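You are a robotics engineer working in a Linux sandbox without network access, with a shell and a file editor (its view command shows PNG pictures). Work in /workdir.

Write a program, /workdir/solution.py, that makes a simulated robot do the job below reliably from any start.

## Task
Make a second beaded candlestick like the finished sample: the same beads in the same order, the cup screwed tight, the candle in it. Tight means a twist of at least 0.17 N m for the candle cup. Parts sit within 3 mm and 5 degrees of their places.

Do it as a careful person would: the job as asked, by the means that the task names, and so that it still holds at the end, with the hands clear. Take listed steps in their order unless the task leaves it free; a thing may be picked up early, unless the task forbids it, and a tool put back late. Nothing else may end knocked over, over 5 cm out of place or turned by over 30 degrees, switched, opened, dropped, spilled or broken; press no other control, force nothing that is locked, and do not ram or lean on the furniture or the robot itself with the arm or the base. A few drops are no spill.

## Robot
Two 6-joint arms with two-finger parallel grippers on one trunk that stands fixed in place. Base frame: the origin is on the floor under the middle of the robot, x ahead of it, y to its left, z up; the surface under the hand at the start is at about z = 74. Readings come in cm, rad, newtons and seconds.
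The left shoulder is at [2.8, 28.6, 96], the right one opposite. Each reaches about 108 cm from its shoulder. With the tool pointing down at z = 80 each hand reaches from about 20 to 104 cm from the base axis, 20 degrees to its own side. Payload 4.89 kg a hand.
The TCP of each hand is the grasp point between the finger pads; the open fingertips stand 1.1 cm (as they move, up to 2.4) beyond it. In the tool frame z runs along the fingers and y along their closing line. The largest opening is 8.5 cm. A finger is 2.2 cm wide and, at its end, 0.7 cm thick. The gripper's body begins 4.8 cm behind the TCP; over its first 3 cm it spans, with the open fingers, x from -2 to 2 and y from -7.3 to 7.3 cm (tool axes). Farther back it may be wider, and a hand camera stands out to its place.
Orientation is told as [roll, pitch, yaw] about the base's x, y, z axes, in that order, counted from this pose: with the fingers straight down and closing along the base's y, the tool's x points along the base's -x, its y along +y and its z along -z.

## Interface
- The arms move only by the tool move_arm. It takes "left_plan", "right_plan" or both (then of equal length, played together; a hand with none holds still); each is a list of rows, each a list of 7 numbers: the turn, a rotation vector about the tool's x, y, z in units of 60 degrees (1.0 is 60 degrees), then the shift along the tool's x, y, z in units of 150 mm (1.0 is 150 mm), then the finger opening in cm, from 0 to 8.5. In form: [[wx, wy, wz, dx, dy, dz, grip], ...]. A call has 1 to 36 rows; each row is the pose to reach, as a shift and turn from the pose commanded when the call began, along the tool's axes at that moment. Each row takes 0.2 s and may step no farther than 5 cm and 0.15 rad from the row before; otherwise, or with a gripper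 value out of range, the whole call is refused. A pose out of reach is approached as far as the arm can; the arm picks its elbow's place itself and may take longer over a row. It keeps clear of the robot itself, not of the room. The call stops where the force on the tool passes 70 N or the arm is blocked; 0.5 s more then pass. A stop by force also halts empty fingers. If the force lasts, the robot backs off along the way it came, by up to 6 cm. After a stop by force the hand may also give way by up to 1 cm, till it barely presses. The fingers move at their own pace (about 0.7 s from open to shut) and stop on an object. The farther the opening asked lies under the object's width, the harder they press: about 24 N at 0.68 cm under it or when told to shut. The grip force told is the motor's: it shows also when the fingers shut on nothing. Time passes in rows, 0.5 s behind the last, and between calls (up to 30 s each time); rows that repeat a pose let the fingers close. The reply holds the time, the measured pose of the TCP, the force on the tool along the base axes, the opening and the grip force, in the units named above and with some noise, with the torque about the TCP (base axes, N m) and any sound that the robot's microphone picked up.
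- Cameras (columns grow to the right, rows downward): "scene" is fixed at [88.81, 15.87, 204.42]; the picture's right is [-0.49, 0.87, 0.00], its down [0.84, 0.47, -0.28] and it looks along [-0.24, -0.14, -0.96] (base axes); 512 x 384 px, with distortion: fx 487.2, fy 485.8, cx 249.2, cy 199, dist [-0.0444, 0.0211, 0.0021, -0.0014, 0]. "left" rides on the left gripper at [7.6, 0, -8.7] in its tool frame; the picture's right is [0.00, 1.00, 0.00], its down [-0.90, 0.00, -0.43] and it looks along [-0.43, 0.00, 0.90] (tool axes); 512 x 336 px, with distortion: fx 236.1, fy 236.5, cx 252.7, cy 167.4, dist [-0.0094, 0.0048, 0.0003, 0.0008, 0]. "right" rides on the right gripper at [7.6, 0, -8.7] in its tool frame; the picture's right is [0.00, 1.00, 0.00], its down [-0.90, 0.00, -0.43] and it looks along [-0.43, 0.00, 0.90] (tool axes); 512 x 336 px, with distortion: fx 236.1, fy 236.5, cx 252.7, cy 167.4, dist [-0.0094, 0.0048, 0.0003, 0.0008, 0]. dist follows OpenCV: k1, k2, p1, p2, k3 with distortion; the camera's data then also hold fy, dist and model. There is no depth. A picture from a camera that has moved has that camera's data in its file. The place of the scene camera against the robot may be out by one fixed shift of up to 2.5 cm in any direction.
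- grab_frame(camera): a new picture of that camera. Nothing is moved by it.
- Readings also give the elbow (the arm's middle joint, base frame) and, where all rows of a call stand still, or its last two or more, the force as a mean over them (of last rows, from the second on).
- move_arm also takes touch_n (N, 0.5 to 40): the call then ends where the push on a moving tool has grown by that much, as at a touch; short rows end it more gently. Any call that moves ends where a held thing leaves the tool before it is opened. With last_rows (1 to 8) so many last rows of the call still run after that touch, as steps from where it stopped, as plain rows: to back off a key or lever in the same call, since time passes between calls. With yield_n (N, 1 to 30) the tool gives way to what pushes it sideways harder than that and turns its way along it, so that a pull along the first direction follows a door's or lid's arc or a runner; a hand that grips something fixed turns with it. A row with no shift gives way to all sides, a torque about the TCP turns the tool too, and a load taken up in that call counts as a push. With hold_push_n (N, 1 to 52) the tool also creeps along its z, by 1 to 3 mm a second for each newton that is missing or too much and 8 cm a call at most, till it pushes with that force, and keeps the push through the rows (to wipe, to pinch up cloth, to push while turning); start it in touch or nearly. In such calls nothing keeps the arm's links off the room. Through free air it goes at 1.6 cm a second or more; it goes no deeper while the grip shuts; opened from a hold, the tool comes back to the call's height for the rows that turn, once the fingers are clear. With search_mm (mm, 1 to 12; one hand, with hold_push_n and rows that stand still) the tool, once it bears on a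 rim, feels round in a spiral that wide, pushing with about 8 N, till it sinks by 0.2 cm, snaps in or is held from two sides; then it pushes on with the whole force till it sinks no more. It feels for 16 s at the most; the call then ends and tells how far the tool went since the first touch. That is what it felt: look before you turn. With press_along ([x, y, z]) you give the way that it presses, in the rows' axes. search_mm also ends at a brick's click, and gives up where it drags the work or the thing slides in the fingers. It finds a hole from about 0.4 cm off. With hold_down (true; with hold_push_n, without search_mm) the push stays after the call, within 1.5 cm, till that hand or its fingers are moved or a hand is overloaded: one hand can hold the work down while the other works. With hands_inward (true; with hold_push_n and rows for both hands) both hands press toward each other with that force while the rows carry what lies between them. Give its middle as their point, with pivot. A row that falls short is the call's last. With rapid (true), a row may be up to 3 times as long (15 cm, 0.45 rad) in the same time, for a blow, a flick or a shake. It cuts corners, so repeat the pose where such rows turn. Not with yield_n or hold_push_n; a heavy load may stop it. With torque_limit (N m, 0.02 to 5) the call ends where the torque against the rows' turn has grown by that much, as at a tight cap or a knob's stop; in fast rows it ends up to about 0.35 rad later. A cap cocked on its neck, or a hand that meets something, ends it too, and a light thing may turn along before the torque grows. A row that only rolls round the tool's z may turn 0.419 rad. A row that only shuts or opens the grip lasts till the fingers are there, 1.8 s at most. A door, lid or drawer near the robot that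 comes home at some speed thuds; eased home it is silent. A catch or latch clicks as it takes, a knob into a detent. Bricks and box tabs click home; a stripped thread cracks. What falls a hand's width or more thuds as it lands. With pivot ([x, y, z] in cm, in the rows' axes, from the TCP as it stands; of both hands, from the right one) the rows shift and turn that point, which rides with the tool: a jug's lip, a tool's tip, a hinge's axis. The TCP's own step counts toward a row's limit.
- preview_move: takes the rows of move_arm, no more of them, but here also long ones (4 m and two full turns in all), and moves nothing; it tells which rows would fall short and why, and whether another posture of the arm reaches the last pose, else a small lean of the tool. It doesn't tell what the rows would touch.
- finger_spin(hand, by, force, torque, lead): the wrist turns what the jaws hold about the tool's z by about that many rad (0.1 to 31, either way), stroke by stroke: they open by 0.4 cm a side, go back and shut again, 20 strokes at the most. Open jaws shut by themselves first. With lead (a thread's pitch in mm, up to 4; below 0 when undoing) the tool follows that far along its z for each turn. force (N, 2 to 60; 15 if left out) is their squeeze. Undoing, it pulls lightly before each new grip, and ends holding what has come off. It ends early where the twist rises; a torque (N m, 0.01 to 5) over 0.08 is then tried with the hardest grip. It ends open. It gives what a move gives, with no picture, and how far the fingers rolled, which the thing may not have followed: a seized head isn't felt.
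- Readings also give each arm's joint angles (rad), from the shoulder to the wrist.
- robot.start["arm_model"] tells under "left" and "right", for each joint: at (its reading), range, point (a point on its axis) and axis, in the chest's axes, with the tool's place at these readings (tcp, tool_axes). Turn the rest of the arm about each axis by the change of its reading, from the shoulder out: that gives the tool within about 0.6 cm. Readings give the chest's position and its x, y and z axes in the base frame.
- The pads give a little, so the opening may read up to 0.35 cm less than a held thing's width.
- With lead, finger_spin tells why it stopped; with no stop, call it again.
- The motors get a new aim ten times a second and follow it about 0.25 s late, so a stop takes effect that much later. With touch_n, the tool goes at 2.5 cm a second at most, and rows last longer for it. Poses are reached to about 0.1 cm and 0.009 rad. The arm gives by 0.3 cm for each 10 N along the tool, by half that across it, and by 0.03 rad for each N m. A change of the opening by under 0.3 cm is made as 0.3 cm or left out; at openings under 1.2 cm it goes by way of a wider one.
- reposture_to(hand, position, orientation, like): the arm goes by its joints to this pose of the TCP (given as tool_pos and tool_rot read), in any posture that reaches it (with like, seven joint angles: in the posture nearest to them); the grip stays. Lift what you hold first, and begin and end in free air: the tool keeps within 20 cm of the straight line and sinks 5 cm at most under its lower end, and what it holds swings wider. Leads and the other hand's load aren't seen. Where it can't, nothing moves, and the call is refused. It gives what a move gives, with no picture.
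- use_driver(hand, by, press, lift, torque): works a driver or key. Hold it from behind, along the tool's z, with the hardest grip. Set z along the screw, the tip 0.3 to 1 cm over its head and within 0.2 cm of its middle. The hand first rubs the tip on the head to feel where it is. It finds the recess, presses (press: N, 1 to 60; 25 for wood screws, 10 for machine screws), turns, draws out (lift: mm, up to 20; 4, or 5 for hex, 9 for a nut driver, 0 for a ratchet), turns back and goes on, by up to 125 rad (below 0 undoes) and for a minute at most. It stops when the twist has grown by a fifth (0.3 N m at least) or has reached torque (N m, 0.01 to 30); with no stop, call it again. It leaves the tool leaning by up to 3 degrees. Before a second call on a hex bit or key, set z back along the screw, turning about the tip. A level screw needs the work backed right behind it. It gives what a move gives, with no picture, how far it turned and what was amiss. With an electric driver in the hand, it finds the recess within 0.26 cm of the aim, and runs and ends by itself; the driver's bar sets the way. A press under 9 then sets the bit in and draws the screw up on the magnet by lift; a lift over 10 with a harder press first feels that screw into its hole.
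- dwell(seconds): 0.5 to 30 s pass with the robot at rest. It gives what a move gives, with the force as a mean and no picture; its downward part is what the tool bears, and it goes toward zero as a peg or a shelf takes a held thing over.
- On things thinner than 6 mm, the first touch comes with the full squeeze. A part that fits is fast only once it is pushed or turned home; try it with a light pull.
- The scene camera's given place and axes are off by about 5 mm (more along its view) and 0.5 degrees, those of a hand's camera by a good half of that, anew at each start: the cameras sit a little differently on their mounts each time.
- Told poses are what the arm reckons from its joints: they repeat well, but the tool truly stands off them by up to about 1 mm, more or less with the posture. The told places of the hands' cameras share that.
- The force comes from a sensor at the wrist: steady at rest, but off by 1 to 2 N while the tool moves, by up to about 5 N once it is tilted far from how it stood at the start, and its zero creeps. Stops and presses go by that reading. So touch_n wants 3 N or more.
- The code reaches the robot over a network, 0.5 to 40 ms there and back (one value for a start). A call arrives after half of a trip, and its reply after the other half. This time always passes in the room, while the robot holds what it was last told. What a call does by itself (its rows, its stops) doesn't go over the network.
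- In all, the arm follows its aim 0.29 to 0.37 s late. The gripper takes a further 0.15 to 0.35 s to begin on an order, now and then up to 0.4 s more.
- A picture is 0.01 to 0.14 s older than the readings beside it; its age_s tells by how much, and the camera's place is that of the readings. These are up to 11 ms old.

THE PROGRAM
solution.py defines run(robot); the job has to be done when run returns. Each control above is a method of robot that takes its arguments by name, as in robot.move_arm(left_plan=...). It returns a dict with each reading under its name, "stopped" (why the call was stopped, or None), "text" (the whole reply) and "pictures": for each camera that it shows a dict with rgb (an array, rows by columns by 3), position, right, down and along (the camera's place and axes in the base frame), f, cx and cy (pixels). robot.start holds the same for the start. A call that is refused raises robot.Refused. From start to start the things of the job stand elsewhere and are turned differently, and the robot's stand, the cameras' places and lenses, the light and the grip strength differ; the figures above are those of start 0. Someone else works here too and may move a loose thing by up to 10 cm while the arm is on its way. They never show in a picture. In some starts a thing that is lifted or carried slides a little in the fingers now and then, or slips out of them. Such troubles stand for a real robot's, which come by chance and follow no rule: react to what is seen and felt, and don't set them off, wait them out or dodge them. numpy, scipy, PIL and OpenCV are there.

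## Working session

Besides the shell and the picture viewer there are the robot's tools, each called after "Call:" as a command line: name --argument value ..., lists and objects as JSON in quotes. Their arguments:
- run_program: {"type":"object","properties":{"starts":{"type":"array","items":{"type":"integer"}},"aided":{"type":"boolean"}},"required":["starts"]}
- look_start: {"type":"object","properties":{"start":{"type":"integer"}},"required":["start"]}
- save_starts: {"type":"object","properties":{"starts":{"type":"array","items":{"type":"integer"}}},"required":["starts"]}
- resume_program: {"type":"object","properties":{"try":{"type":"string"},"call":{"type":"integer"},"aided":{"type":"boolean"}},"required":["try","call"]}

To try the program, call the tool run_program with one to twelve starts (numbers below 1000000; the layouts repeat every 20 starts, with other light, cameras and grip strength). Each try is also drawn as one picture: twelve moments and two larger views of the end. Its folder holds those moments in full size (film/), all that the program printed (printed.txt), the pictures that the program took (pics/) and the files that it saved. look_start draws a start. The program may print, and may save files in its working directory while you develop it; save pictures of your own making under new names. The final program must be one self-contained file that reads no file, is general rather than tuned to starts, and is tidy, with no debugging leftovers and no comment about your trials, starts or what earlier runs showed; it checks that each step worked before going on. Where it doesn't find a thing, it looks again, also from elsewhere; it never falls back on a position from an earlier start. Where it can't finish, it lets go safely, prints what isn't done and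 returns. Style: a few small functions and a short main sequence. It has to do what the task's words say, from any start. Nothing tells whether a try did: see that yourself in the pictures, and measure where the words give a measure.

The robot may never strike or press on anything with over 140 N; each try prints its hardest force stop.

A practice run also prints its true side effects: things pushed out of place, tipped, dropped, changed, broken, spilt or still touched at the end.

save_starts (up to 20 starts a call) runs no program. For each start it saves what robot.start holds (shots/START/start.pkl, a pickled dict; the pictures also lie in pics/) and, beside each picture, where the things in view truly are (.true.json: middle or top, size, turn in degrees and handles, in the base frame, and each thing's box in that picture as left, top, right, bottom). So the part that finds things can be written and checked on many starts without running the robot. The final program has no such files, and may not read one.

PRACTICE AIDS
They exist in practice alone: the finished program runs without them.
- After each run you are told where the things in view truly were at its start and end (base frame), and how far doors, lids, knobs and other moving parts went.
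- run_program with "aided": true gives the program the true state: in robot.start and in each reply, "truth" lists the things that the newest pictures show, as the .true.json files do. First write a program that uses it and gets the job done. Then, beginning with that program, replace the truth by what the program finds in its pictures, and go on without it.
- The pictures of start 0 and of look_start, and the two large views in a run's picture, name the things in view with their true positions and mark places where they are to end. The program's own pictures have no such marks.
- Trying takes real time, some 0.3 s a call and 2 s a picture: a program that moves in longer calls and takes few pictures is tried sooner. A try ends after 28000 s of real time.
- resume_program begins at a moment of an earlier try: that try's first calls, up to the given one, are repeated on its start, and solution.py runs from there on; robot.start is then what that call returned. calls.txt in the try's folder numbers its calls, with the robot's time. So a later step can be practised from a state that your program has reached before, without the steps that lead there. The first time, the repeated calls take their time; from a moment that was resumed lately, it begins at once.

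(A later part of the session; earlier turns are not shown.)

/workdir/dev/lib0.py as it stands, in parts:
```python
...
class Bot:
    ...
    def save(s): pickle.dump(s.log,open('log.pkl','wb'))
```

```bash
cd /workdir/runs/026_start618/pics && python3 - <<'E'
from PIL import Image
names=['341_right','345_right','348_right','350_right','488_left','491_left','493_left','510_left']
W=Image.new('RGB',(512*3,336*3))
for i,n in enumerate(names):
    W.paste(Image.open(n+'.png'),((i%3)*512,(i//3)*336))
W.save('/workdir/view/c618.png')
E
cat 350_right.json; echo; cat 493_left.json
```

```text
{"position": [56.44, 2.74, 113.02], "right": [-0.5007, 0.8656, -0.0007], "down": [0.783, 0.4533, 0.426], "along": [0.369, 0.2128, -0.9048], "f": 236.1, "cx": 252.7, "cy": 167.4, "fy": 236.5, "dist": [-0.0094, 0.0048, 0.0003, 0.0008, 0], "model": "radial", "age_s": 0.039}
{"position": [58.57, 0.11, 113.32], "right": [-0.8653, 0.5012, 0.0034], "down": [0.4535, 0.78, 0.4312], "along": [0.2136, 0.3746, -0.9022], "f": 236.1, "cx": 252.7, "cy": 167.4, "fy": 236.5, "dist": [-0.0094, 0.0048, 0.0003, 0.0008, 0], "model": "radial", "age_s": 0.047}
```

View /workdir/view/c618.png

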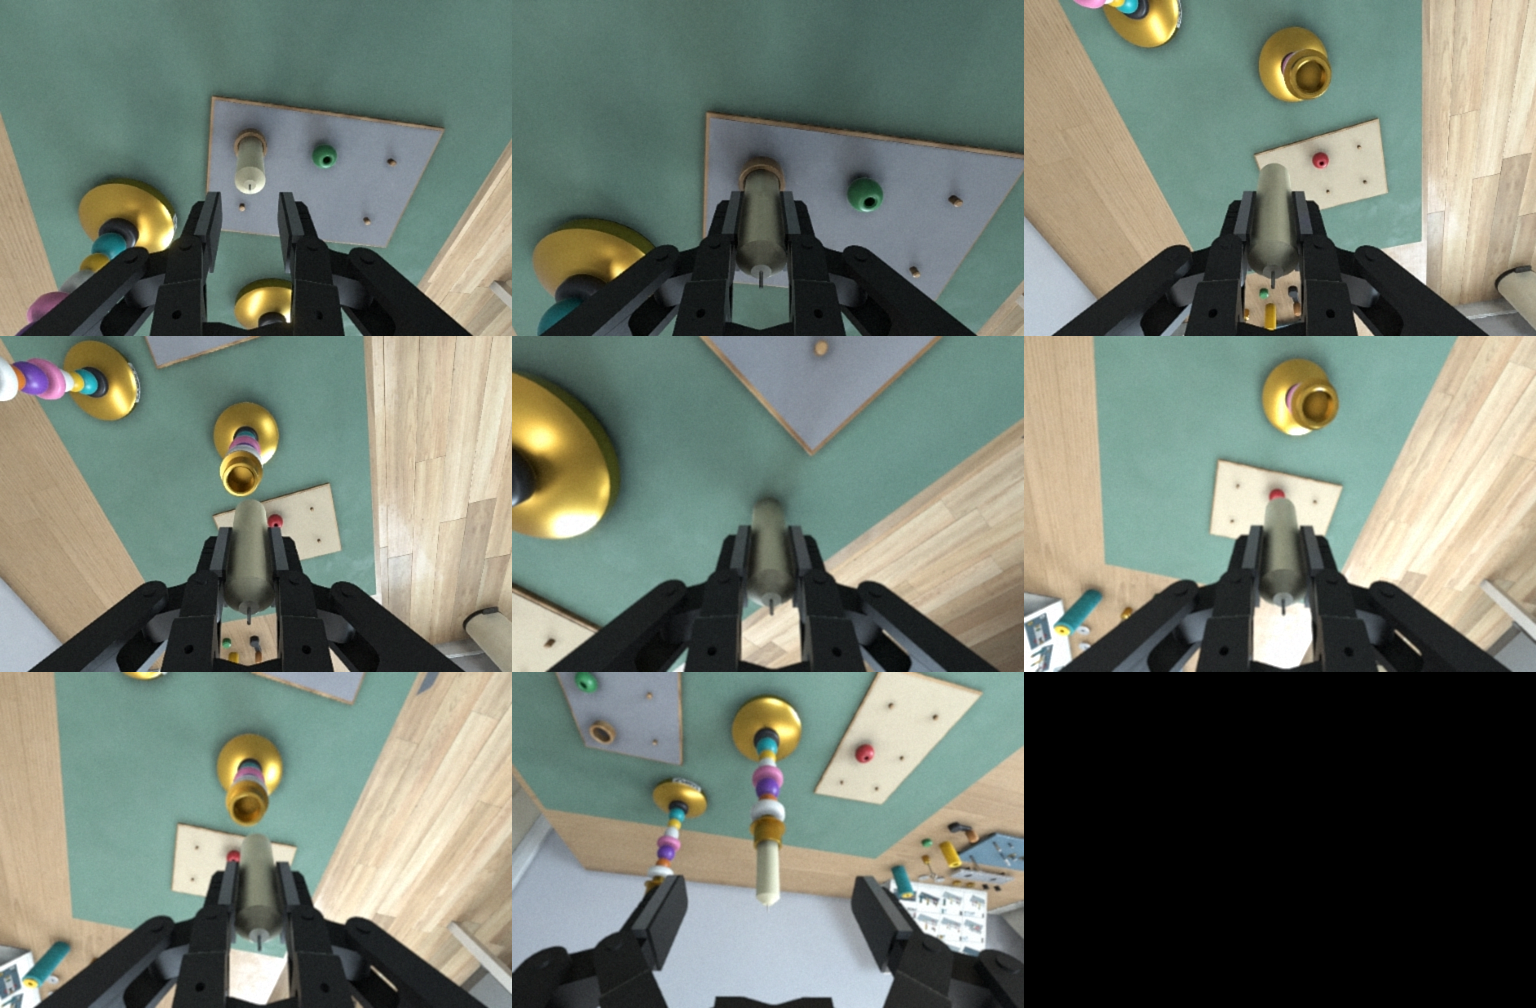

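```bash
cd /workdir && cat > dev/sheet.py <<'E'
import sys,os
from PIL import Image,ImageDraw
run,a,b=sys.argv[1],int(sys.argv[2]),int(sys.argv[3])
cols=int(sys.argv[4]) if len(sys.argv)>4 else 5
d=f'/workdir/runs/{run}/pics/'
names=sorted([n for n in os.listdir(d) if n.endswith('.png')],key=lambda n:int(n.split('_')[0]))[a:b]
w=1600//cols; h=w*336//512
W=Image.new('RGB',(w*cols,h*((len(names)+cols-1)//cols)))
for i,n in enumerate(names):
    im=Image.open(d+n).convert('RGB').resize((w,h)); ImageDraw.Draw(im).text((3,3),f'{a+i} {n[:-4]}',fill=(255,255,0)); W.paste(im,((i%cols)*w,(i//cols)*h))
W.save('/workdir/view/sheet.png'); print(len(os.listdir(d))//2)
E
python3 dev/sheet.py 026_start600 14 70 7; cp view/sheet.png view/s600a.png; python3 dev/sheet.py 026_start682 70 112 6; cp view/sheet.png view/s682.png
```

```text
112
104
```

View /workdir/view/s600a.png

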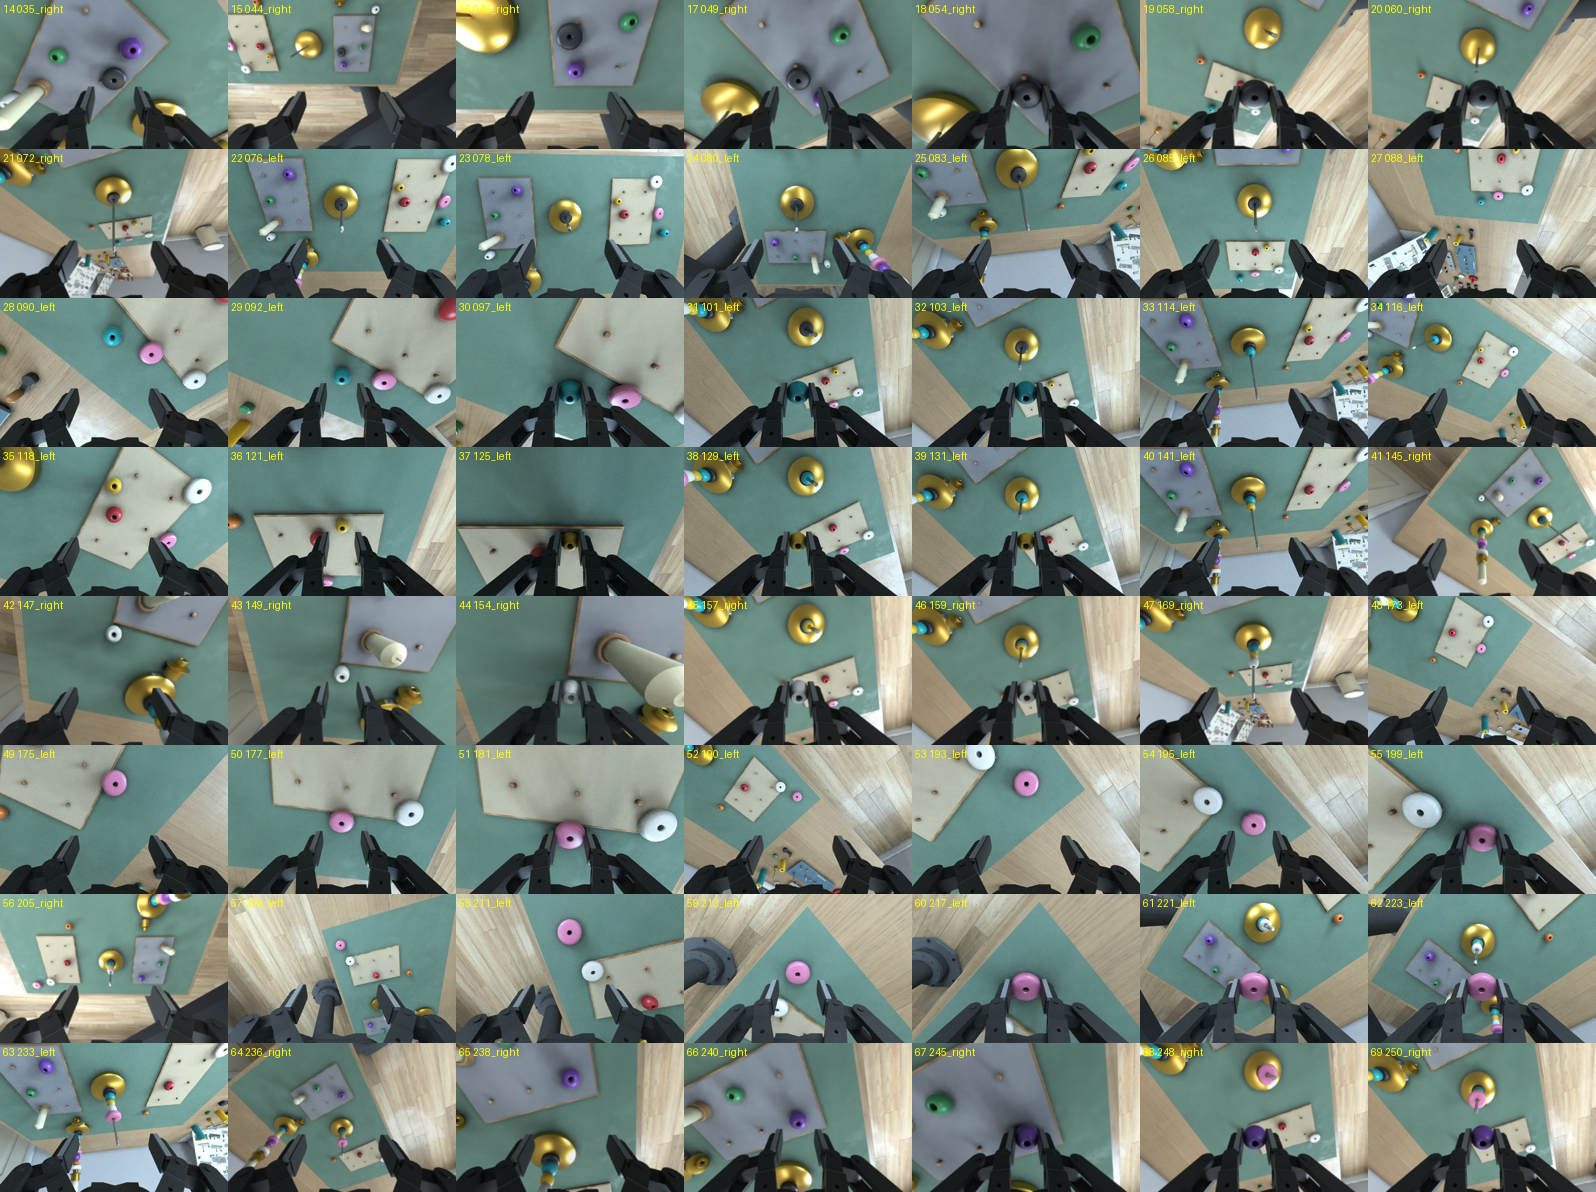

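View /workdir/view/s682.png

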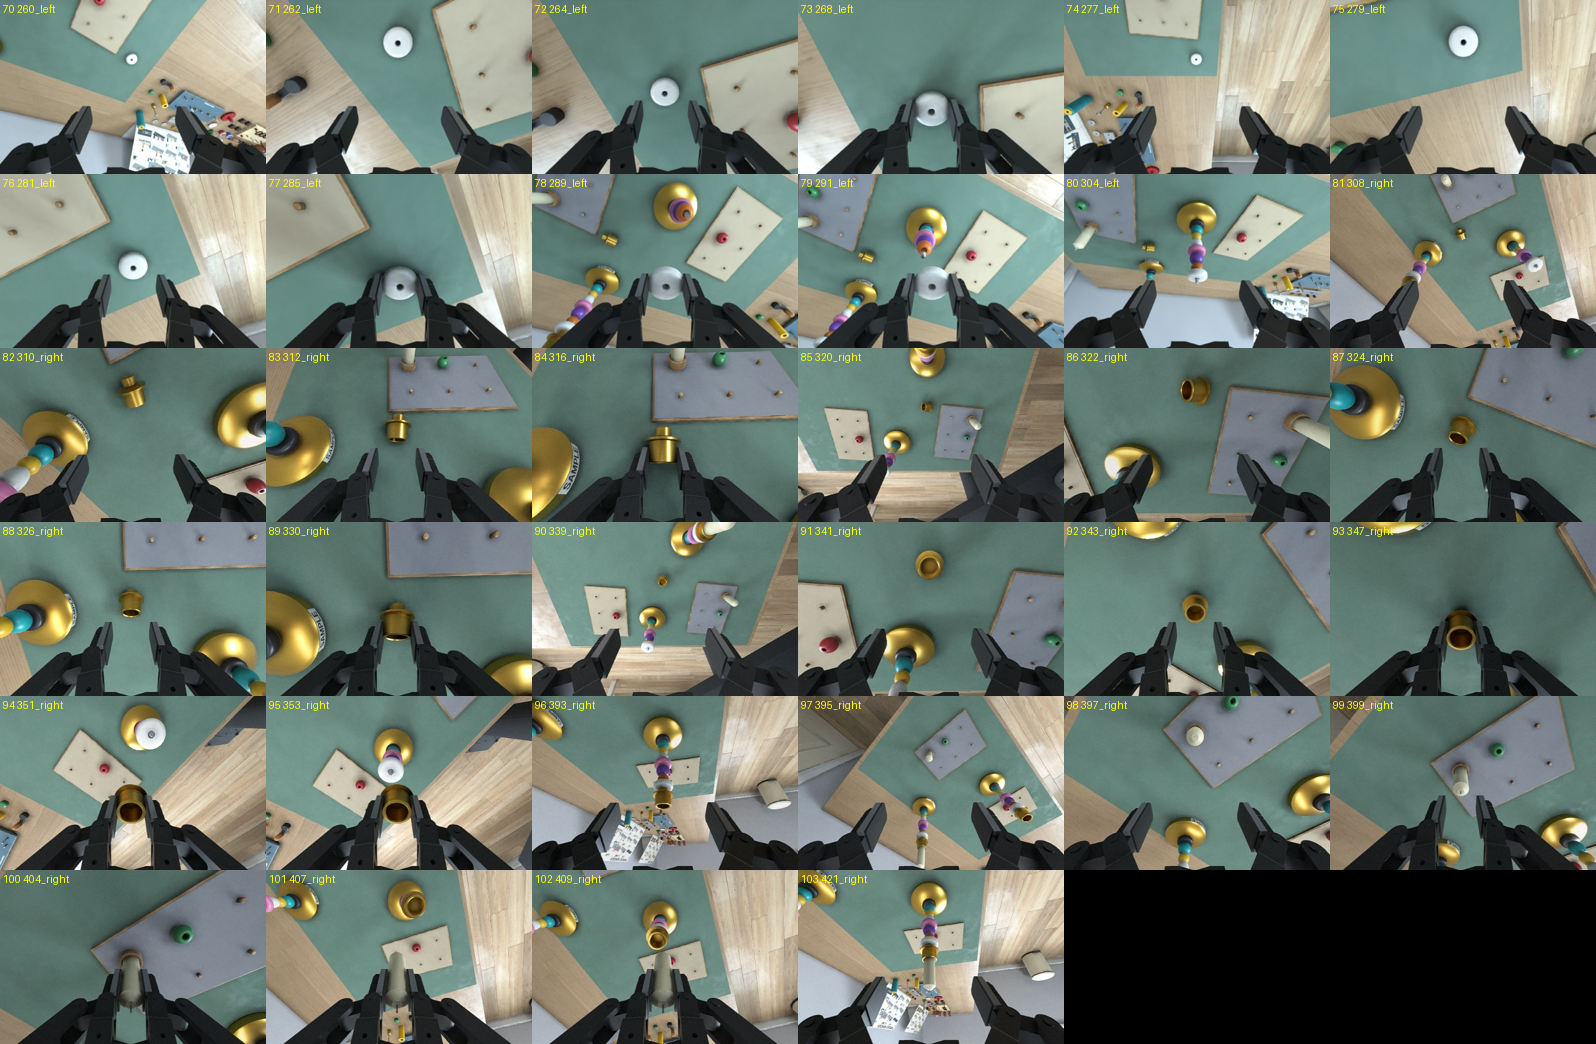

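Call:
run_program --starts '[703,705,708,710,712,713,715,719,741,757,780,802]'

```text
start 703: the program ran to its end; ended at 845 s after 425 calls; force stops 0; side effects: none; picture: runs/027_start703/film.png
truly, at the start (base frame, cm): bare candlestick foot middle [67.2, -1.1, 83.3], turned -68.0 degrees; black disc bead middle [53.7, -9.2, 75.2], turned 45.0 degrees; teal round bead middle [94.1, 18.2, 75.2], turned -2.0 degrees; small yellow bead middle [71.4, 19.0, 75.5], turned 45.0 degrees; white barrel bead middle [43.6, -6.2, 75.9], turned 11.0 degrees; pink disc bead middle [81.8, 30.0, 74.6], turned 166.0 degrees; purple round bead middle [51.6, -3.0, 75.8], turned 169.0 degrees; small orange bead middle [85.8, 5.0, 75.1], turned 126.0 degrees; white disc bead middle [89.3, 22.4, 74.6], turned -29.0 degrees; candle middle [53.6, -19.3, 78.9], turned 45.0 degrees; candle cup middle [59.6, -15.0, 76.4], turned 22.0 degrees; finished sample candlestick middle [76.3, -19.9, 88.0], turned -101.0 degrees; red round bead middle [76.3, 14.1, 75.8], turned 45.0 degrees; beige bead board middle [78.8, 16.6, 74.6], turned -135.0 degrees; small green bead middle [48.6, -14.3, 75.5], turned 45.0 degrees; grey bead board middle [51.1, -11.8, 75.0], turned -135.0 degrees
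truly, at the end (base frame, cm): bare candlestick foot middle [67.2, -1.2, 83.3], turned -68.0 degrees; black disc bead middle [67.2, -1.2, 77.0], turned 45.0 degrees; teal round bead middle [67.2, -1.1, 78.9], turned -68.0 degrees; small yellow bead middle [67.2, -1.2, 81.1], turned 40.0 degrees; white barrel bead middle [67.2, -1.2, 83.4], turned 57.0 degrees; pink disc bead middle [67.2, -1.1, 85.3], turned 147.0 degrees; purple round bead middle [67.2, -1.1, 87.2], turned -163.0 degrees; small orange bead middle [67.2, -1.1, 89.4], turned 33.0 degrees; white disc bead middle [67.1, -1.1, 91.0], turned -58.0 degrees; candle middle [67.2, -1.2, 97.5], turned 55.0 degrees; candle cup middle [67.2, -1.2, 93.5], turned 28.0 degrees
The candlestick is finished.

start 705: the program ran to its end; ended at 788 s after 362 calls; force stops 0; side effects: none; picture: runs/027_start705/film.png
truly, at the start (base frame, cm): bare candlestick foot middle [63.3, 6.3, 83.3], turned -174.0 degrees; black disc bead middle [49.3, -3.8, 75.2], turned 44.0 degrees; teal round bead middle [67.9, 26.9, 75.8], turned 66.0 degrees; small yellow bead middle [65.1, 22.1, 75.5], turned -123.0 degrees; white barrel bead middle [54.8, -15.6, 75.3], turned -59.0 degrees; pink disc bead middle [87.1, 15.1, 75.0], turned 89.0 degrees; purple round bead middle [48.1, 1.7, 75.8], turned 33.0 degrees; small orange bead middle [74.7, 12.4, 75.5], turned 55.0 degrees; white disc bead middle [76.1, 35.6, 74.6], turned -144.0 degrees; candle middle [49.0, -13.8, 78.9], turned 44.0 degrees; candle cup middle [57.5, -7.0, 76.4], turned 35.0 degrees; finished sample candlestick middle [73.0, -18.1, 88.0], turned -133.0 degrees; small green bead middle [44.1, -8.8, 75.5], turned 44.0 degrees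; grey bead board middle [46.7, -6.3, 75.0], turned -136.0 degrees; red round bead middle [72.8, 17.6, 75.8], turned 45.0 degrees; beige bead board middle [75.3, 20.1, 74.6], turned -135.0 degrees
truly, at the end (base frame, cm): bare candlestick foot middle [63.3, 6.3, 83.3], turned -174.0 degrees; black disc bead middle [63.3, 6.2, 77.0], turned 4.0 degrees; teal round bead middle [63.3, 6.3, 78.9], turned 40.0 degrees; small yellow bead middle [63.3, 6.3, 81.1], turned -163.0 degrees; white barrel bead middle [63.3, 6.3, 83.4], turned 17.0 degrees; pink disc bead middle [63.2, 6.3, 85.3], turned -96.0 degrees; purple round bead middle [63.2, 6.3, 87.2], turned 37.0 degrees; small orange bead middle [63.2, 6.3, 89.4], turned 32.0 degrees; white disc bead middle [63.3, 6.3, 91.0], turned -173.0 degrees; candle middle [63.3, 6.3, 97.5], turned 52.0 degrees; candle cup middle [63.3, 6.3, 93.5], turned 33.0 degrees
Trying again: the pink disc bead slipped out of the fingers.
Trying again: the pink disc bead slipped out of the fingers.
Trying again: the pink disc bead was not gripped.
Trying again: the cup has slid in the fingers.
The candlestick is finished.

start 708: the program ran to its end; ended at 579 s after 272 calls; force stops 0; side effects: none; picture: runs/027_start708/film.png
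truly, at the start (base frame, cm): bare candlestick foot middle [47.4, 36.1, 83.3], turned -84.0 degrees; black disc bead middle [42.0, 22.3, 75.2], turned 120.0 degrees; teal round bead middle [35.5, 59.7, 75.8], turned 37.0 degrees; small yellow bead middle [31.7, 67.1, 74.9], turned -55.0 degrees; white barrel bead middle [59.7, 17.7, 75.3], turned -124.0 degrees; pink disc bead middle [47.0, 59.6, 75.2], turned -157.0 degrees; purple round bead middle [37.0, 21.1, 75.8], turned 90.0 degrees; small orange bead middle [33.6, 51.1, 75.5], turned 0.0 degrees; white disc bead middle [46.7, 69.1, 74.6], turned -102.0 degrees; candle middle [51.0, 13.9, 78.9], turned 90.0 degrees; candle cup middle [53.8, 23.5, 76.4], turned 166.0 degrees; small green bead middle [44.0, 13.9, 75.5], turned 90.0 degrees; grey bead board middle [44.0, 17.5, 75.0], turned -90.0 degrees; finished sample candlestick middle [69.5, 29.5, 88.0], turned -101.0 degrees; crank handle middle [56.5, 87.9, 75.9], turned -90.0 degrees
truly, at the end (base frame, cm): bare candlestick foot middle [47.4, 36.1, 83.3], turned -85.0 degrees; black disc bead middle [47.5, 36.1, 77.0], turned 137.0 degrees; teal round bead middle [47.5, 36.1, 78.9], turned 12.0 degrees; small yellow bead middle [47.5, 36.0, 81.1], turned -111.0 degrees; white barrel bead middle [47.4, 36.0, 83.4], turned -118.0 degrees; pink disc bead middle [47.4, 36.1, 85.3], turned 178.0 degrees; purple round bead middle [47.4, 36.1, 87.2], turned 108.0 degrees; small orange bead middle [47.3, 36.1, 89.4], turned -66.0 degrees; white disc bead middle [47.3, 36.1, 91.0], turned -148.0 degrees; candle middle [47.4, 36.1, 97.5], turned 105.0 degrees; candle cup middle [47.4, 36.1, 93.5], turned 141.0 degrees; beige bead board middle [44.2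, 56.9, 74.6], turned -88.0 degrees; red round bead middle [44.3, 53.3, 75.8], turned 92.0 degrees; crank handle middle [56.5, 87.9, 75.9], turned -90.0 degrees
The candlestick is finished.

start 710: the program ran to its end; ended at 734 s after 374 calls; force stops 0; side effects: none; picture: runs/027_start710/film.png
truly, at the start (base frame, cm): bare candlestick foot middle [68.3, 11.4, 83.3], turned 6.0 degrees; black disc bead middle [56.6, 1.5, 75.2], turned 45.0 degrees; teal round bead middle [102.5, 21.0, 75.4], turned 38.0 degrees; small yellow bead middle [79.3, 12.1, 75.1], turned 92.0 degrees; white barrel bead middle [47.6, -11.0, 75.3], turned -1.0 degrees; pink disc bead middle [92.5, 30.6, 74.6], turned 163.0 degrees; purple round bead middle [54.5, 8.0, 75.8], turned -174.0 degrees; small orange bead middle [66.3, 30.0, 74.9], turned 168.0 degrees; white disc bead middle [84.1, 35.4, 75.2], turned 108.0 degrees; candle middle [56.5, -8.6, 78.9], turned 45.0 degrees; candle cup middle [64.3, -6.2, 76.4], turned 173.0 degrees; finished sample candlestick middle [75.6, -13.9, 88.0], turned -162.0 degrees; red round bead middle [80.4, 24.6, 75.8], turned 41.0 degrees; small green bead middle [51.5, -3.6, 75.5], turned 45.0 degrees; beige bead board middle [83.1, 27.0, 74.6], turned -139.0 degrees; grey bead board middle [54.1, -1.1, 75.0], turned -135.0 degrees
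truly, at the end (base frame, cm): bare candlestick foot middle [68.3, 11.4, 83.3], turned 6.0 degrees; black disc bead middle [68.3, 11.3, 77.0], turned 52.0 degrees; teal round bead middle [68.2, 11.4, 78.9], turned -26.0 degrees; small yellow bead middle [68.3, 11.5, 81.1], turned 39.0 degrees; white barrel bead middle [68.2, 11.4, 83.4], turned -24.0 degrees; pink disc bead middle [68.3, 11.4, 85.3], turned 126.0 degrees; purple round bead middle [68.3, 11.3, 87.2], turned -160.0 degrees; small orange bead middle [68.2, 11.4, 89.4], turned 153.0 degrees; white disc bead middle [68.2, 11.4, 91.0], turned 108.0 degrees; candle middle [68.3, 11.4, 97.5], turned 62.0 degrees; candle cup middle [68.3, 11.4, 93.5], turned 148.0 degrees
Trying again: the teal round bead is not where it was seen.
The candlestick is finished.

start 712: the program ran to its end; ended at 677 s after 317 calls; force stops 0; side effects: none; picture: runs/027_start712/film.png
truly, at the start (base frame, cm): bare candlestick foot middle [73.4, -0.5, 83.3], turned -97.0 degrees; black disc bead middle [60.5, -8.5, 75.2], turned 46.0 degrees; teal round bead middle [87.9, 16.7, 75.8], turned 53.0 degrees; small yellow bead middle [74.1, 18.2, 75.5], turned 132.0 degrees; white barrel bead middle [53.2, -9.4, 75.9], turned 131.0 degrees; pink disc bead middle [99.9, 19.1, 74.6], turned 32.0 degrees; purple round bead middle [54.6, -2.4, 75.8], turned -41.0 degrees; small orange bead middle [88.3, 9.1, 75.5], turned 45.0 degrees; white disc bead middle [87.1, 27.8, 75.0], turned 84.0 degrees; candle middle [60.6, -18.6, 78.9], turned 46.0 degrees; candle cup middle [65.6, -13.4, 76.4], turned 46.0 degrees; finished sample candlestick middle [76.1, -22.8, 88.0], turned -147.0 degrees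; small green bead middle [55.5, -13.7, 75.5], turned 46.0 degrees; grey bead board middle [58.0, -11.1, 75.0], turned -134.0 degrees; red round bead middle [83.4, 14.1, 75.8], turned 45.0 degrees; beige bead board middle [85.9, 16.6, 74.6], turned -135.0 degrees
truly, at the end (base frame, cm): bare candlestick foot middle [73.4, -0.5, 83.3], turned -97.0 degrees; black disc bead middle [73.4, -0.5, 77.0], turned 51.0 degrees; teal round bead middle [73.4, -0.5, 78.9], turned 27.0 degrees; small yellow bead middle [73.4, -0.5, 81.1], turned 136.0 degrees; white barrel bead middle [73.4, -0.4, 83.4], turned 121.0 degrees; pink disc bead middle [73.4, -0.5, 85.3], turned -77.0 degrees; purple round bead middle [73.4, -0.5, 87.2], turned 1.0 degrees; small orange bead middle [73.4, -0.4, 89.4], turned 22.0 degrees; white disc bead middle [73.4, -0.4, 91.0], turned -1.0 degrees; candle middle [73.4, -0.5, 97.5], turned 16.0 degrees; candle cup middle [73.4, -0.5, 93.5], turned 31.0 degrees
The candlestick is finished.

start 713: the program ran to its end; ended at 795 s after 368 calls; force stops 0; side effects: none; picture: runs/027_start713/film.png
truly, at the start (base frame, cm): bare candlestick foot middle [60.5, 1.0, 83.3], turned 16.0 degrees; black disc bead middle [50.1, -10.8, 75.2], turned 46.0 degrees; teal round bead middle [89.4, 13.6, 75.2], turned 83.0 degrees; small yellow bead middle [76.4, -0.4, 74.9], turned 140.0 degrees; white barrel bead middle [46.5, -26.2, 75.2], turned 136.0 degrees; pink disc bead middle [78.2, 17.9, 75.2], turned -34.0 degrees; purple round bead middle [45.1, -5.9, 75.8], turned 46.0 degrees; small orange bead middle [77.7, 5.6, 75.5], turned 45.0 degrees; white disc bead middle [68.9, 20.7, 75.2], turned 9.0 degrees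; candle middle [50.2, -20.8, 78.9], turned 46.0 degrees; candle cup middle [62.9, -19.0, 75.8], turned 53.0 degrees; finished sample candlestick middle [70.2, -26.1, 88.0], turned -110.0 degrees; red round bead middle [72.8, 10.5, 75.8], turned 45.0 degrees; small green bead middle [45.1, -16.0, 75.5], turned 46.0 degrees; grey bead board middle [47.6, -13.4, 75.0], turned -134.0 degrees; beige bead board middle [75.3, 13.1, 74.6], turned -135.0 degrees
truly, at the end (base frame, cm): bare candlestick foot middle [60.5, 1.1, 83.3], turned 16.0 degrees; black disc bead middle [60.5, 1.0, 77.0], turned 54.0 degrees; teal round bead middle [60.5, 1.0, 78.9], turned 14.0 degrees; small yellow bead middle [60.4, 1.1, 81.1], turned 99.0 degrees; white barrel bead middle [60.5, 1.1, 83.4], turned -33.0 degrees; pink disc bead middle [60.4, 1.1, 85.3], turned -31.0 degrees; purple round bead middle [60.5, 1.1, 87.2], turned 42.0 degrees; small orange bead middle [60.4, 1.1, 89.4], turned 51.0 degrees; white disc bead middle [60.4, 1.1, 91.0], turned -21.0 degrees; candle middle [60.4, 1.1, 97.5], turned 54.0 degrees; candle cup middle [60.5, 1.1, 93.5], turned -28.0 degrees
Trying again: the white barrel bead is not where it was seen.
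Trying again: the white barrel bead has slid in the fingers.
Trying again: the cup has slid in the fingers.
The candlestick is finished.

start 715: the program ran to its end; ended at 733 s after 357 calls; force stops 0; side effects: none; picture: runs/027_start715/film.png
truly, at the start (base frame, cm): bare candlestick foot middle [63.0, -8.8, 83.3], turned 93.0 degrees; black disc bead middle [54.1, -23.9, 75.2], turned 41.0 degrees; teal round bead middle [91.5, 6.5, 75.2], turned 12.0 degrees; small yellow bead middle [64.8, 1.7, 75.1], turned -151.0 degrees; white barrel bead middle [35.8, -26.2, 75.3], turned -137.0 degrees; pink disc bead middle [79.8, 18.0, 74.6], turned 0.0 degrees; purple round bead middle [51.9, -17.0, 75.8], turned -147.0 degrees; small orange bead middle [81.2, -5.0, 75.5], turned 45.0 degrees; white disc bead middle [84.3, 8.7, 75.0], turned -137.0 degrees; candle middle [53.2, -33.9, 78.9], turned 41.0 degrees; candle cup middle [61.5, -28.5, 76.4], turned 166.0 degrees; finished sample candlestick middle [77.9, -34.1, 88.0], turned -142.0 degrees; small green bead middle [48.6, -28.6, 75.5], turned 41.0 degrees; red round bead middle [76.3, -0.1, 75.8], turned 45.0 degrees; grey bead board middle [51.4, -26.2, 75.0], turned -139.0 degrees; beige bead board middle [78.8, 2.5, 74.6], turned -135.0 degrees
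truly, at the end (base frame, cm): bare candlestick foot middle [63.0, -8.8, 83.3], turned 92.0 degrees; black disc bead middle [62.9, -8.8, 77.0], turned 48.0 degrees; teal round bead middle [63.0, -8.9, 78.9], turned -11.0 degrees; small yellow bead middle [63.0, -8.8, 81.1], turned -144.0 degrees; white barrel bead middle [63.0, -8.9, 83.4], turned -136.0 degrees; pink disc bead middle [62.9, -8.8, 85.3], turned -17.0 degrees; purple round bead middle [62.9, -8.8, 87.2], turned -129.0 degrees; small orange bead middle [62.9, -8.8, 89.4], turned 37.0 degrees; white disc bead middle [62.9, -8.8, 91.0], turned 171.0 degrees; candle middle [63.0, -8.8, 97.5], turned 71.0 degrees; candle cup middle [63.0, -8.8, 93.5], turned 172.0 degrees
Trying again: the teal round bead is not where it was seen.
Trying again: the cup has slid in the fingers.
The candlestick is finished.

start 719: the program ran to its end; ended at 809 s after 403 calls; force stops 0; side effects: none; picture: runs/027_start719/film.png
truly, at the start (base frame, cm): bare candlestick foot middle [59.3, -8.8, 83.3], turned -41.0 degrees; black disc bead middle [54.6, -17.9, 75.0], turned -159.0 degrees; teal round bead middle [90.6, 7.2, 75.2], turned 144.0 degrees; small yellow bead middle [72.4, -7.5, 74.9], turned 52.0 degrees; white barrel bead middle [37.4, -30.0, 75.3], turned -147.0 degrees; pink disc bead middle [80.2, 11.0, 75.2], turned -50.0 degrees; purple round bead middle [40.8, -10.0, 75.2], turned 146.0 degrees; small orange bead middle [77.3, -1.3, 75.5], turned 44.0 degrees; white disc bead middle [68.7, 11.0, 75.2], turned 136.0 degrees; candle middle [50.5, -31.3, 78.9], turned 43.0 degrees; candle cup middle [60.0, -25.6, 76.4], turned -169.0 degrees; finished sample candlestick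 middle [67.3, -35.4, 88.0], turned -152.0 degrees; small green bead middle [45.8, -26.2, 75.5], turned 43.0 degrees; grey bead board middle [48.4, -23.7, 75.0], turned -137.0 degrees; red round bead middle [72.5, 3.7, 75.8], turned 44.0 degrees; beige bead board middle [75.1, 6.2, 74.6], turned -136.0 degrees
truly, at the end (base frame, cm): bare candlestick foot middle [59.3, -8.8, 83.3], turned -41.0 degrees; black disc bead middle [59.3, -8.8, 77.0], turned -144.0 degrees; teal round bead middle [59.4, -8.8, 78.9], turned -118.0 degrees; white barrel bead middle [59.3, -8.8, 83.4], turned -133.0 degrees; pink disc bead middle [59.3, -8.8, 85.3], turned -57.0 degrees; purple round bead middle [59.3, -8.8, 87.2], turned 146.0 degrees; small orange bead middle [59.3, -8.8, 89.4], turned 35.0 degrees; white disc bead middle [59.3, -8.8, 91.0], turned 99.0 degrees; candle middle [59.3, -8.8, 97.5], turned 75.0 degrees; candle cup middle [59.3, -8.8, 93.5], turned 167.0 degrees
Trying again: the pink disc bead has slid in the fingers.
Trying again: the pink disc bead is not where it was seen.
The candlestick is finished.

start 741: the program ran to its end; ended at 712 s after 369 calls; force stops 0; side effects: none; picture: runs/027_start741/film.png
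truly, at the start (base frame, cm): bare candlestick foot middle [41.9, 37.0, 83.3], turned -71.0 degrees; black disc bead middle [45.4, 21.6, 75.2], turned 95.0 degrees; teal round bead middle [40.2, 68.2, 75.2], turned 2.0 degrees; small yellow bead middle [31.1, 44.6, 74.9], turned 156.0 degrees; white barrel bead middle [45.5, 8.1, 75.2], turned -174.0 degrees; pink disc bead middle [48.7, 68.6, 74.6], turned -95.0 degrees; purple round bead middle [32.3, 25.4, 75.2], turned 92.0 degrees; small orange bead middle [55.0, 50.2, 75.5], turned -169.0 degrees; white disc bead middle [47.6, 58.4, 75.2], turned -78.0 degrees; candle middle [53.0, 15.1, 78.9], turned 95.0 degrees; candle cup middle [52.4, 22.2, 76.4], turned 95.0 degrees; small green bead middle [46.1, 14.4, 75.5], turned 95.0 degrees; finished sample candlestick middle [65.3, 25.7, 88.0], turned -102.0 degrees; grey bead board middle [45.7, 18.0, 75.0], turned -85.0 degrees; crank handle middle [56.5, 87.9, 75.9], turned -90.0 degrees; beige bead board middle [45.0, 55.7, 74.6], turned -85.0 degrees
truly, at the end (base frame, cm): bare candlestick foot middle [41.9, 37.0, 83.3], turned -71.0 degrees; black disc bead middle [41.9, 37.0, 77.0], turned 123.0 degrees; teal round bead middle [41.9, 37.1, 78.9], turned -43.0 degrees; small yellow bead middle [41.9, 37.0, 81.1], turned 67.0 degrees; white barrel bead middle [41.9, 37.0, 83.4], turned -90.0 degrees; pink disc bead middle [41.9, 37.0, 85.3], turned -130.0 degrees; purple round bead middle [41.9, 37.0, 87.2], turned 138.0 degrees; white disc bead middle [41.9, 37.0, 91.0], turned -102.0 degrees; candle middle [41.9, 37.0, 97.5], turned 138.0 degrees; candle cup middle [41.9, 37.0, 93.5], turned 116.0 degrees; beige bead board middle [45.0, 55.7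, 74.6], turned -85.0 degrees; red round bead middle [45.3, 52.1, 75.8], turned 95.0 degrees; crank handle middle [56.5, 87.9, 75.9], turned -90.0 degrees
The candlestick is finished.

start 757: the program ran to its end; ended at 839 s after 417 calls; force stops 0; side effects: none; picture: runs/027_start757/film.png
truly, at the start (base frame, cm): bare candlestick foot middle [79.2, 2.9, 83.3], turned -115.0 degrees; black disc bead middle [65.5, -2.1, 75.2], turned 19.0 degrees; teal round bead middle [102.6, 22.7, 75.2], turned 20.0 degrees; small yellow bead middle [76.8, 21.8, 75.1], turned 27.0 degrees; white barrel bead middle [49.9, -14.1, 75.3], turned -143.0 degrees; pink disc bead middle [90.2, 33.8, 74.6], turned 40.0 degrees; purple round bead middle [59.3, 2.3, 75.8], turned 76.0 degrees; small orange bead middle [93.9, 8.4, 75.5], turned 37.0 degrees; white disc bead middle [90.9, 20.6, 75.2], turned 137.0 degrees; candle middle [63.6, -15.6, 78.9], turned 45.0 degrees; candle cup middle [75.3, -5.8, 75.8], turned -52.0 degrees; finished sample candlestick middle [78.9, -21.5, 88.0], turned -165.0 degrees; small green bead middle [58.6, -10.7, 75.5], turned 45.0 degrees; grey bead board middle [61.2, -8.1, 75.0], turned -135.0 degrees; red round bead middle [87.8, 14.4, 75.8], turned 44.0 degrees; beige bead board middle [90.4, 16.9, 74.6], turned -136.0 degrees
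truly, at the end (base frame, cm): bare candlestick foot middle [79.1, 2.9, 83.3], turned -116.0 degrees; black disc bead middle [79.2, 3.0, 77.0], turned -27.0 degrees; teal round bead middle [79.2, 2.9, 78.9], turned -36.0 degrees; small yellow bead middle [79.1, 2.9, 81.1], turned -36.0 degrees; white barrel bead middle [79.1, 2.9, 83.4], turned 141.0 degrees; pink disc bead middle [79.2, 3.0, 85.3], turned -19.0 degrees; purple round bead middle [79.1, 2.9, 87.2], turned 48.0 degrees; small orange bead middle [79.2, 2.9, 89.4], turned -90.0 degrees; white disc bead middle [79.2, 2.9, 91.0], turned 113.0 degrees; candle middle [79.1, 2.9, 97.5], turned 134.0 degrees; candle cup middle [79.1, 2.9, 93.5], turned 95.0 degrees
Trying again: the yellow small bead is not where it was seen.
The candlestick is finished.

start 780: the program ran to its end; ended at 766 s after 346 calls; force stops 0; side effects: none; picture: runs/027_start780/film.png
truly, at the start (base frame, cm): bare candlestick foot middle [63.4, -6.4, 83.3], turned 100.0 degrees; black disc bead middle [52.6, -14.0, 75.2], turned 26.0 degrees; teal round bead middle [91.7, 12.8, 75.2], turned 23.0 degrees; small yellow bead middle [71.8, 8.2, 75.5], turned -50.0 degrees; white barrel bead middle [54.7, -32.1, 75.3], turned -136.0 degrees; pink disc bead middle [85.0, 15.6, 75.0], turned -110.0 degrees; purple round bead middle [48.2, -11.3, 75.8], turned 45.0 degrees; small orange bead middle [84.4, -5.3, 74.9], turned 149.0 degrees; white disc bead middle [76.2, 20.7, 75.2], turned -136.0 degrees; candle middle [53.0, -26.2, 78.9], turned 45.0 degrees; candle cup middle [65.0, -25.4, 75.8], turned -117.0 degrees; small green bead middle [48.0, -21.3, 75.5], turned 45.0 degrees; grey bead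 board middle [50.6, -18.8, 75.0], turned -135.0 degrees; finished sample candlestick middle [69.2, -31.8, 88.0], turned -148.0 degrees; red round bead middle [76.3, 7.0, 75.8], turned 45.0 degrees; beige bead board middle [78.8, 9.5, 74.6], turned -135.0 degrees
truly, at the end (base frame, cm): bare candlestick foot middle [63.4, -6.4, 83.3], turned 100.0 degrees; black disc bead middle [63.4, -6.4, 77.0], turned -9.0 degrees; teal round bead middle [63.4, -6.4, 78.9], turned -54.0 degrees; small yellow bead middle [63.4, -6.4, 81.1], turned -41.0 degrees; white barrel bead middle [63.4, -6.5, 83.4], turned -83.0 degrees; pink disc bead middle [63.3, -6.4, 85.3], turned -176.0 degrees; purple round bead middle [63.5, -6.5, 87.2], turned 44.0 degrees; small orange bead middle [63.4, -6.4, 89.4], turned -175.0 degrees; white disc bead middle [63.4, -6.5, 91.0], turned -179.0 degrees; candle middle [63.4, -6.5, 97.5], turned 37.0 degrees; candle cup middle [63.4, -6.4, 93.5], turned -102.0 degrees
Trying again: the black disc bead was not gripped.
The candlestick is finished.

start 802: the program ran to its end; ended at 740 s after 353 calls; force stops 0; side effects: none; picture: runs/027_start802/film.png
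truly, at the start (base frame, cm): bare candlestick foot middle [64.5, -1.2, 83.3], turned 148.0 degrees; black disc bead middle [56.8, -14.3, 75.0], turned -117.0 degrees; teal round bead middle [86.7, 4.2, 75.8], turned 76.0 degrees; small yellow bead middle [67.7, 12.3, 75.5], turned 26.0 degrees; white barrel bead middle [41.7, -14.0, 75.9], turned -43.0 degrees; pink disc bead middle [82.3, 14.7, 75.2], turned -121.0 degrees; purple round bead middle [48.6, -7.3, 75.8], turned -119.0 degrees; small orange bead middle [85.6, -2.9, 74.9], turned -130.0 degrees; white disc bead middle [94.3, 11.0, 74.6], turned 135.0 degrees; candle middle [51.7, -27.0, 78.9], turned 39.0 degrees; candle cup middle [65.1, -19.6, 75.8], turned 121.0 degrees; small green bead middle [47.3, -21.6, 75.5], turned 39.0 degrees; grey bead board middle [50.1, -19.3, 75.0], turned -141.0 degrees; finished sample candlestick middle [75.8, -29.5, 88.0], turned -136.0 degrees; red round bead middle [75.7, 7.4, 75.8], turned 40.0 degrees; beige bead board middle [78.4, 9.8, 74.6], turned -140.0 degrees
truly, at the end (base frame, cm): bare candlestick foot middle [64.4, -1.2, 83.3], turned 148.0 degrees; black disc bead middle [64.4, -1.2, 77.0], turned -108.0 degrees; teal round bead middle [64.4, -1.2, 78.9], turned 16.0 degrees; small yellow bead middle [64.4, -1.3, 81.1], turned 20.0 degrees; white barrel bead middle [64.4, -1.3, 83.4], turned 23.0 degrees; pink disc bead middle [64.5, -1.2, 85.3], turned -124.0 degrees; purple round bead middle [64.5, -1.2, 87.2], turned -124.0 degrees; small orange bead middle [64.4, -1.2, 89.4], turned -161.0 degrees; white disc bead middle [64.4, -1.2, 91.0], turned 55.0 degrees; candle middle [64.4, -1.2, 97.5], turned 79.0 degrees; candle cup middle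 [64.4, -1.2, 93.5], turned 159.0 degrees
The candlestick is finished.
```

```bash
cd /workdir && for d in runs/027_start*; do grep -c finger_spin $d/calls.txt; done | tr '\n' ' '; python3 dev/sheet.py 027_start705 46 76 6; cp view/sheet.png view/s705.png; python3 dev/sheet.py 027_start780 11 19 4; cp view/sheet.png view/s780.png
```

```text
3 3 3 3 3 3 3 3 3 3 3 3 108
103
```

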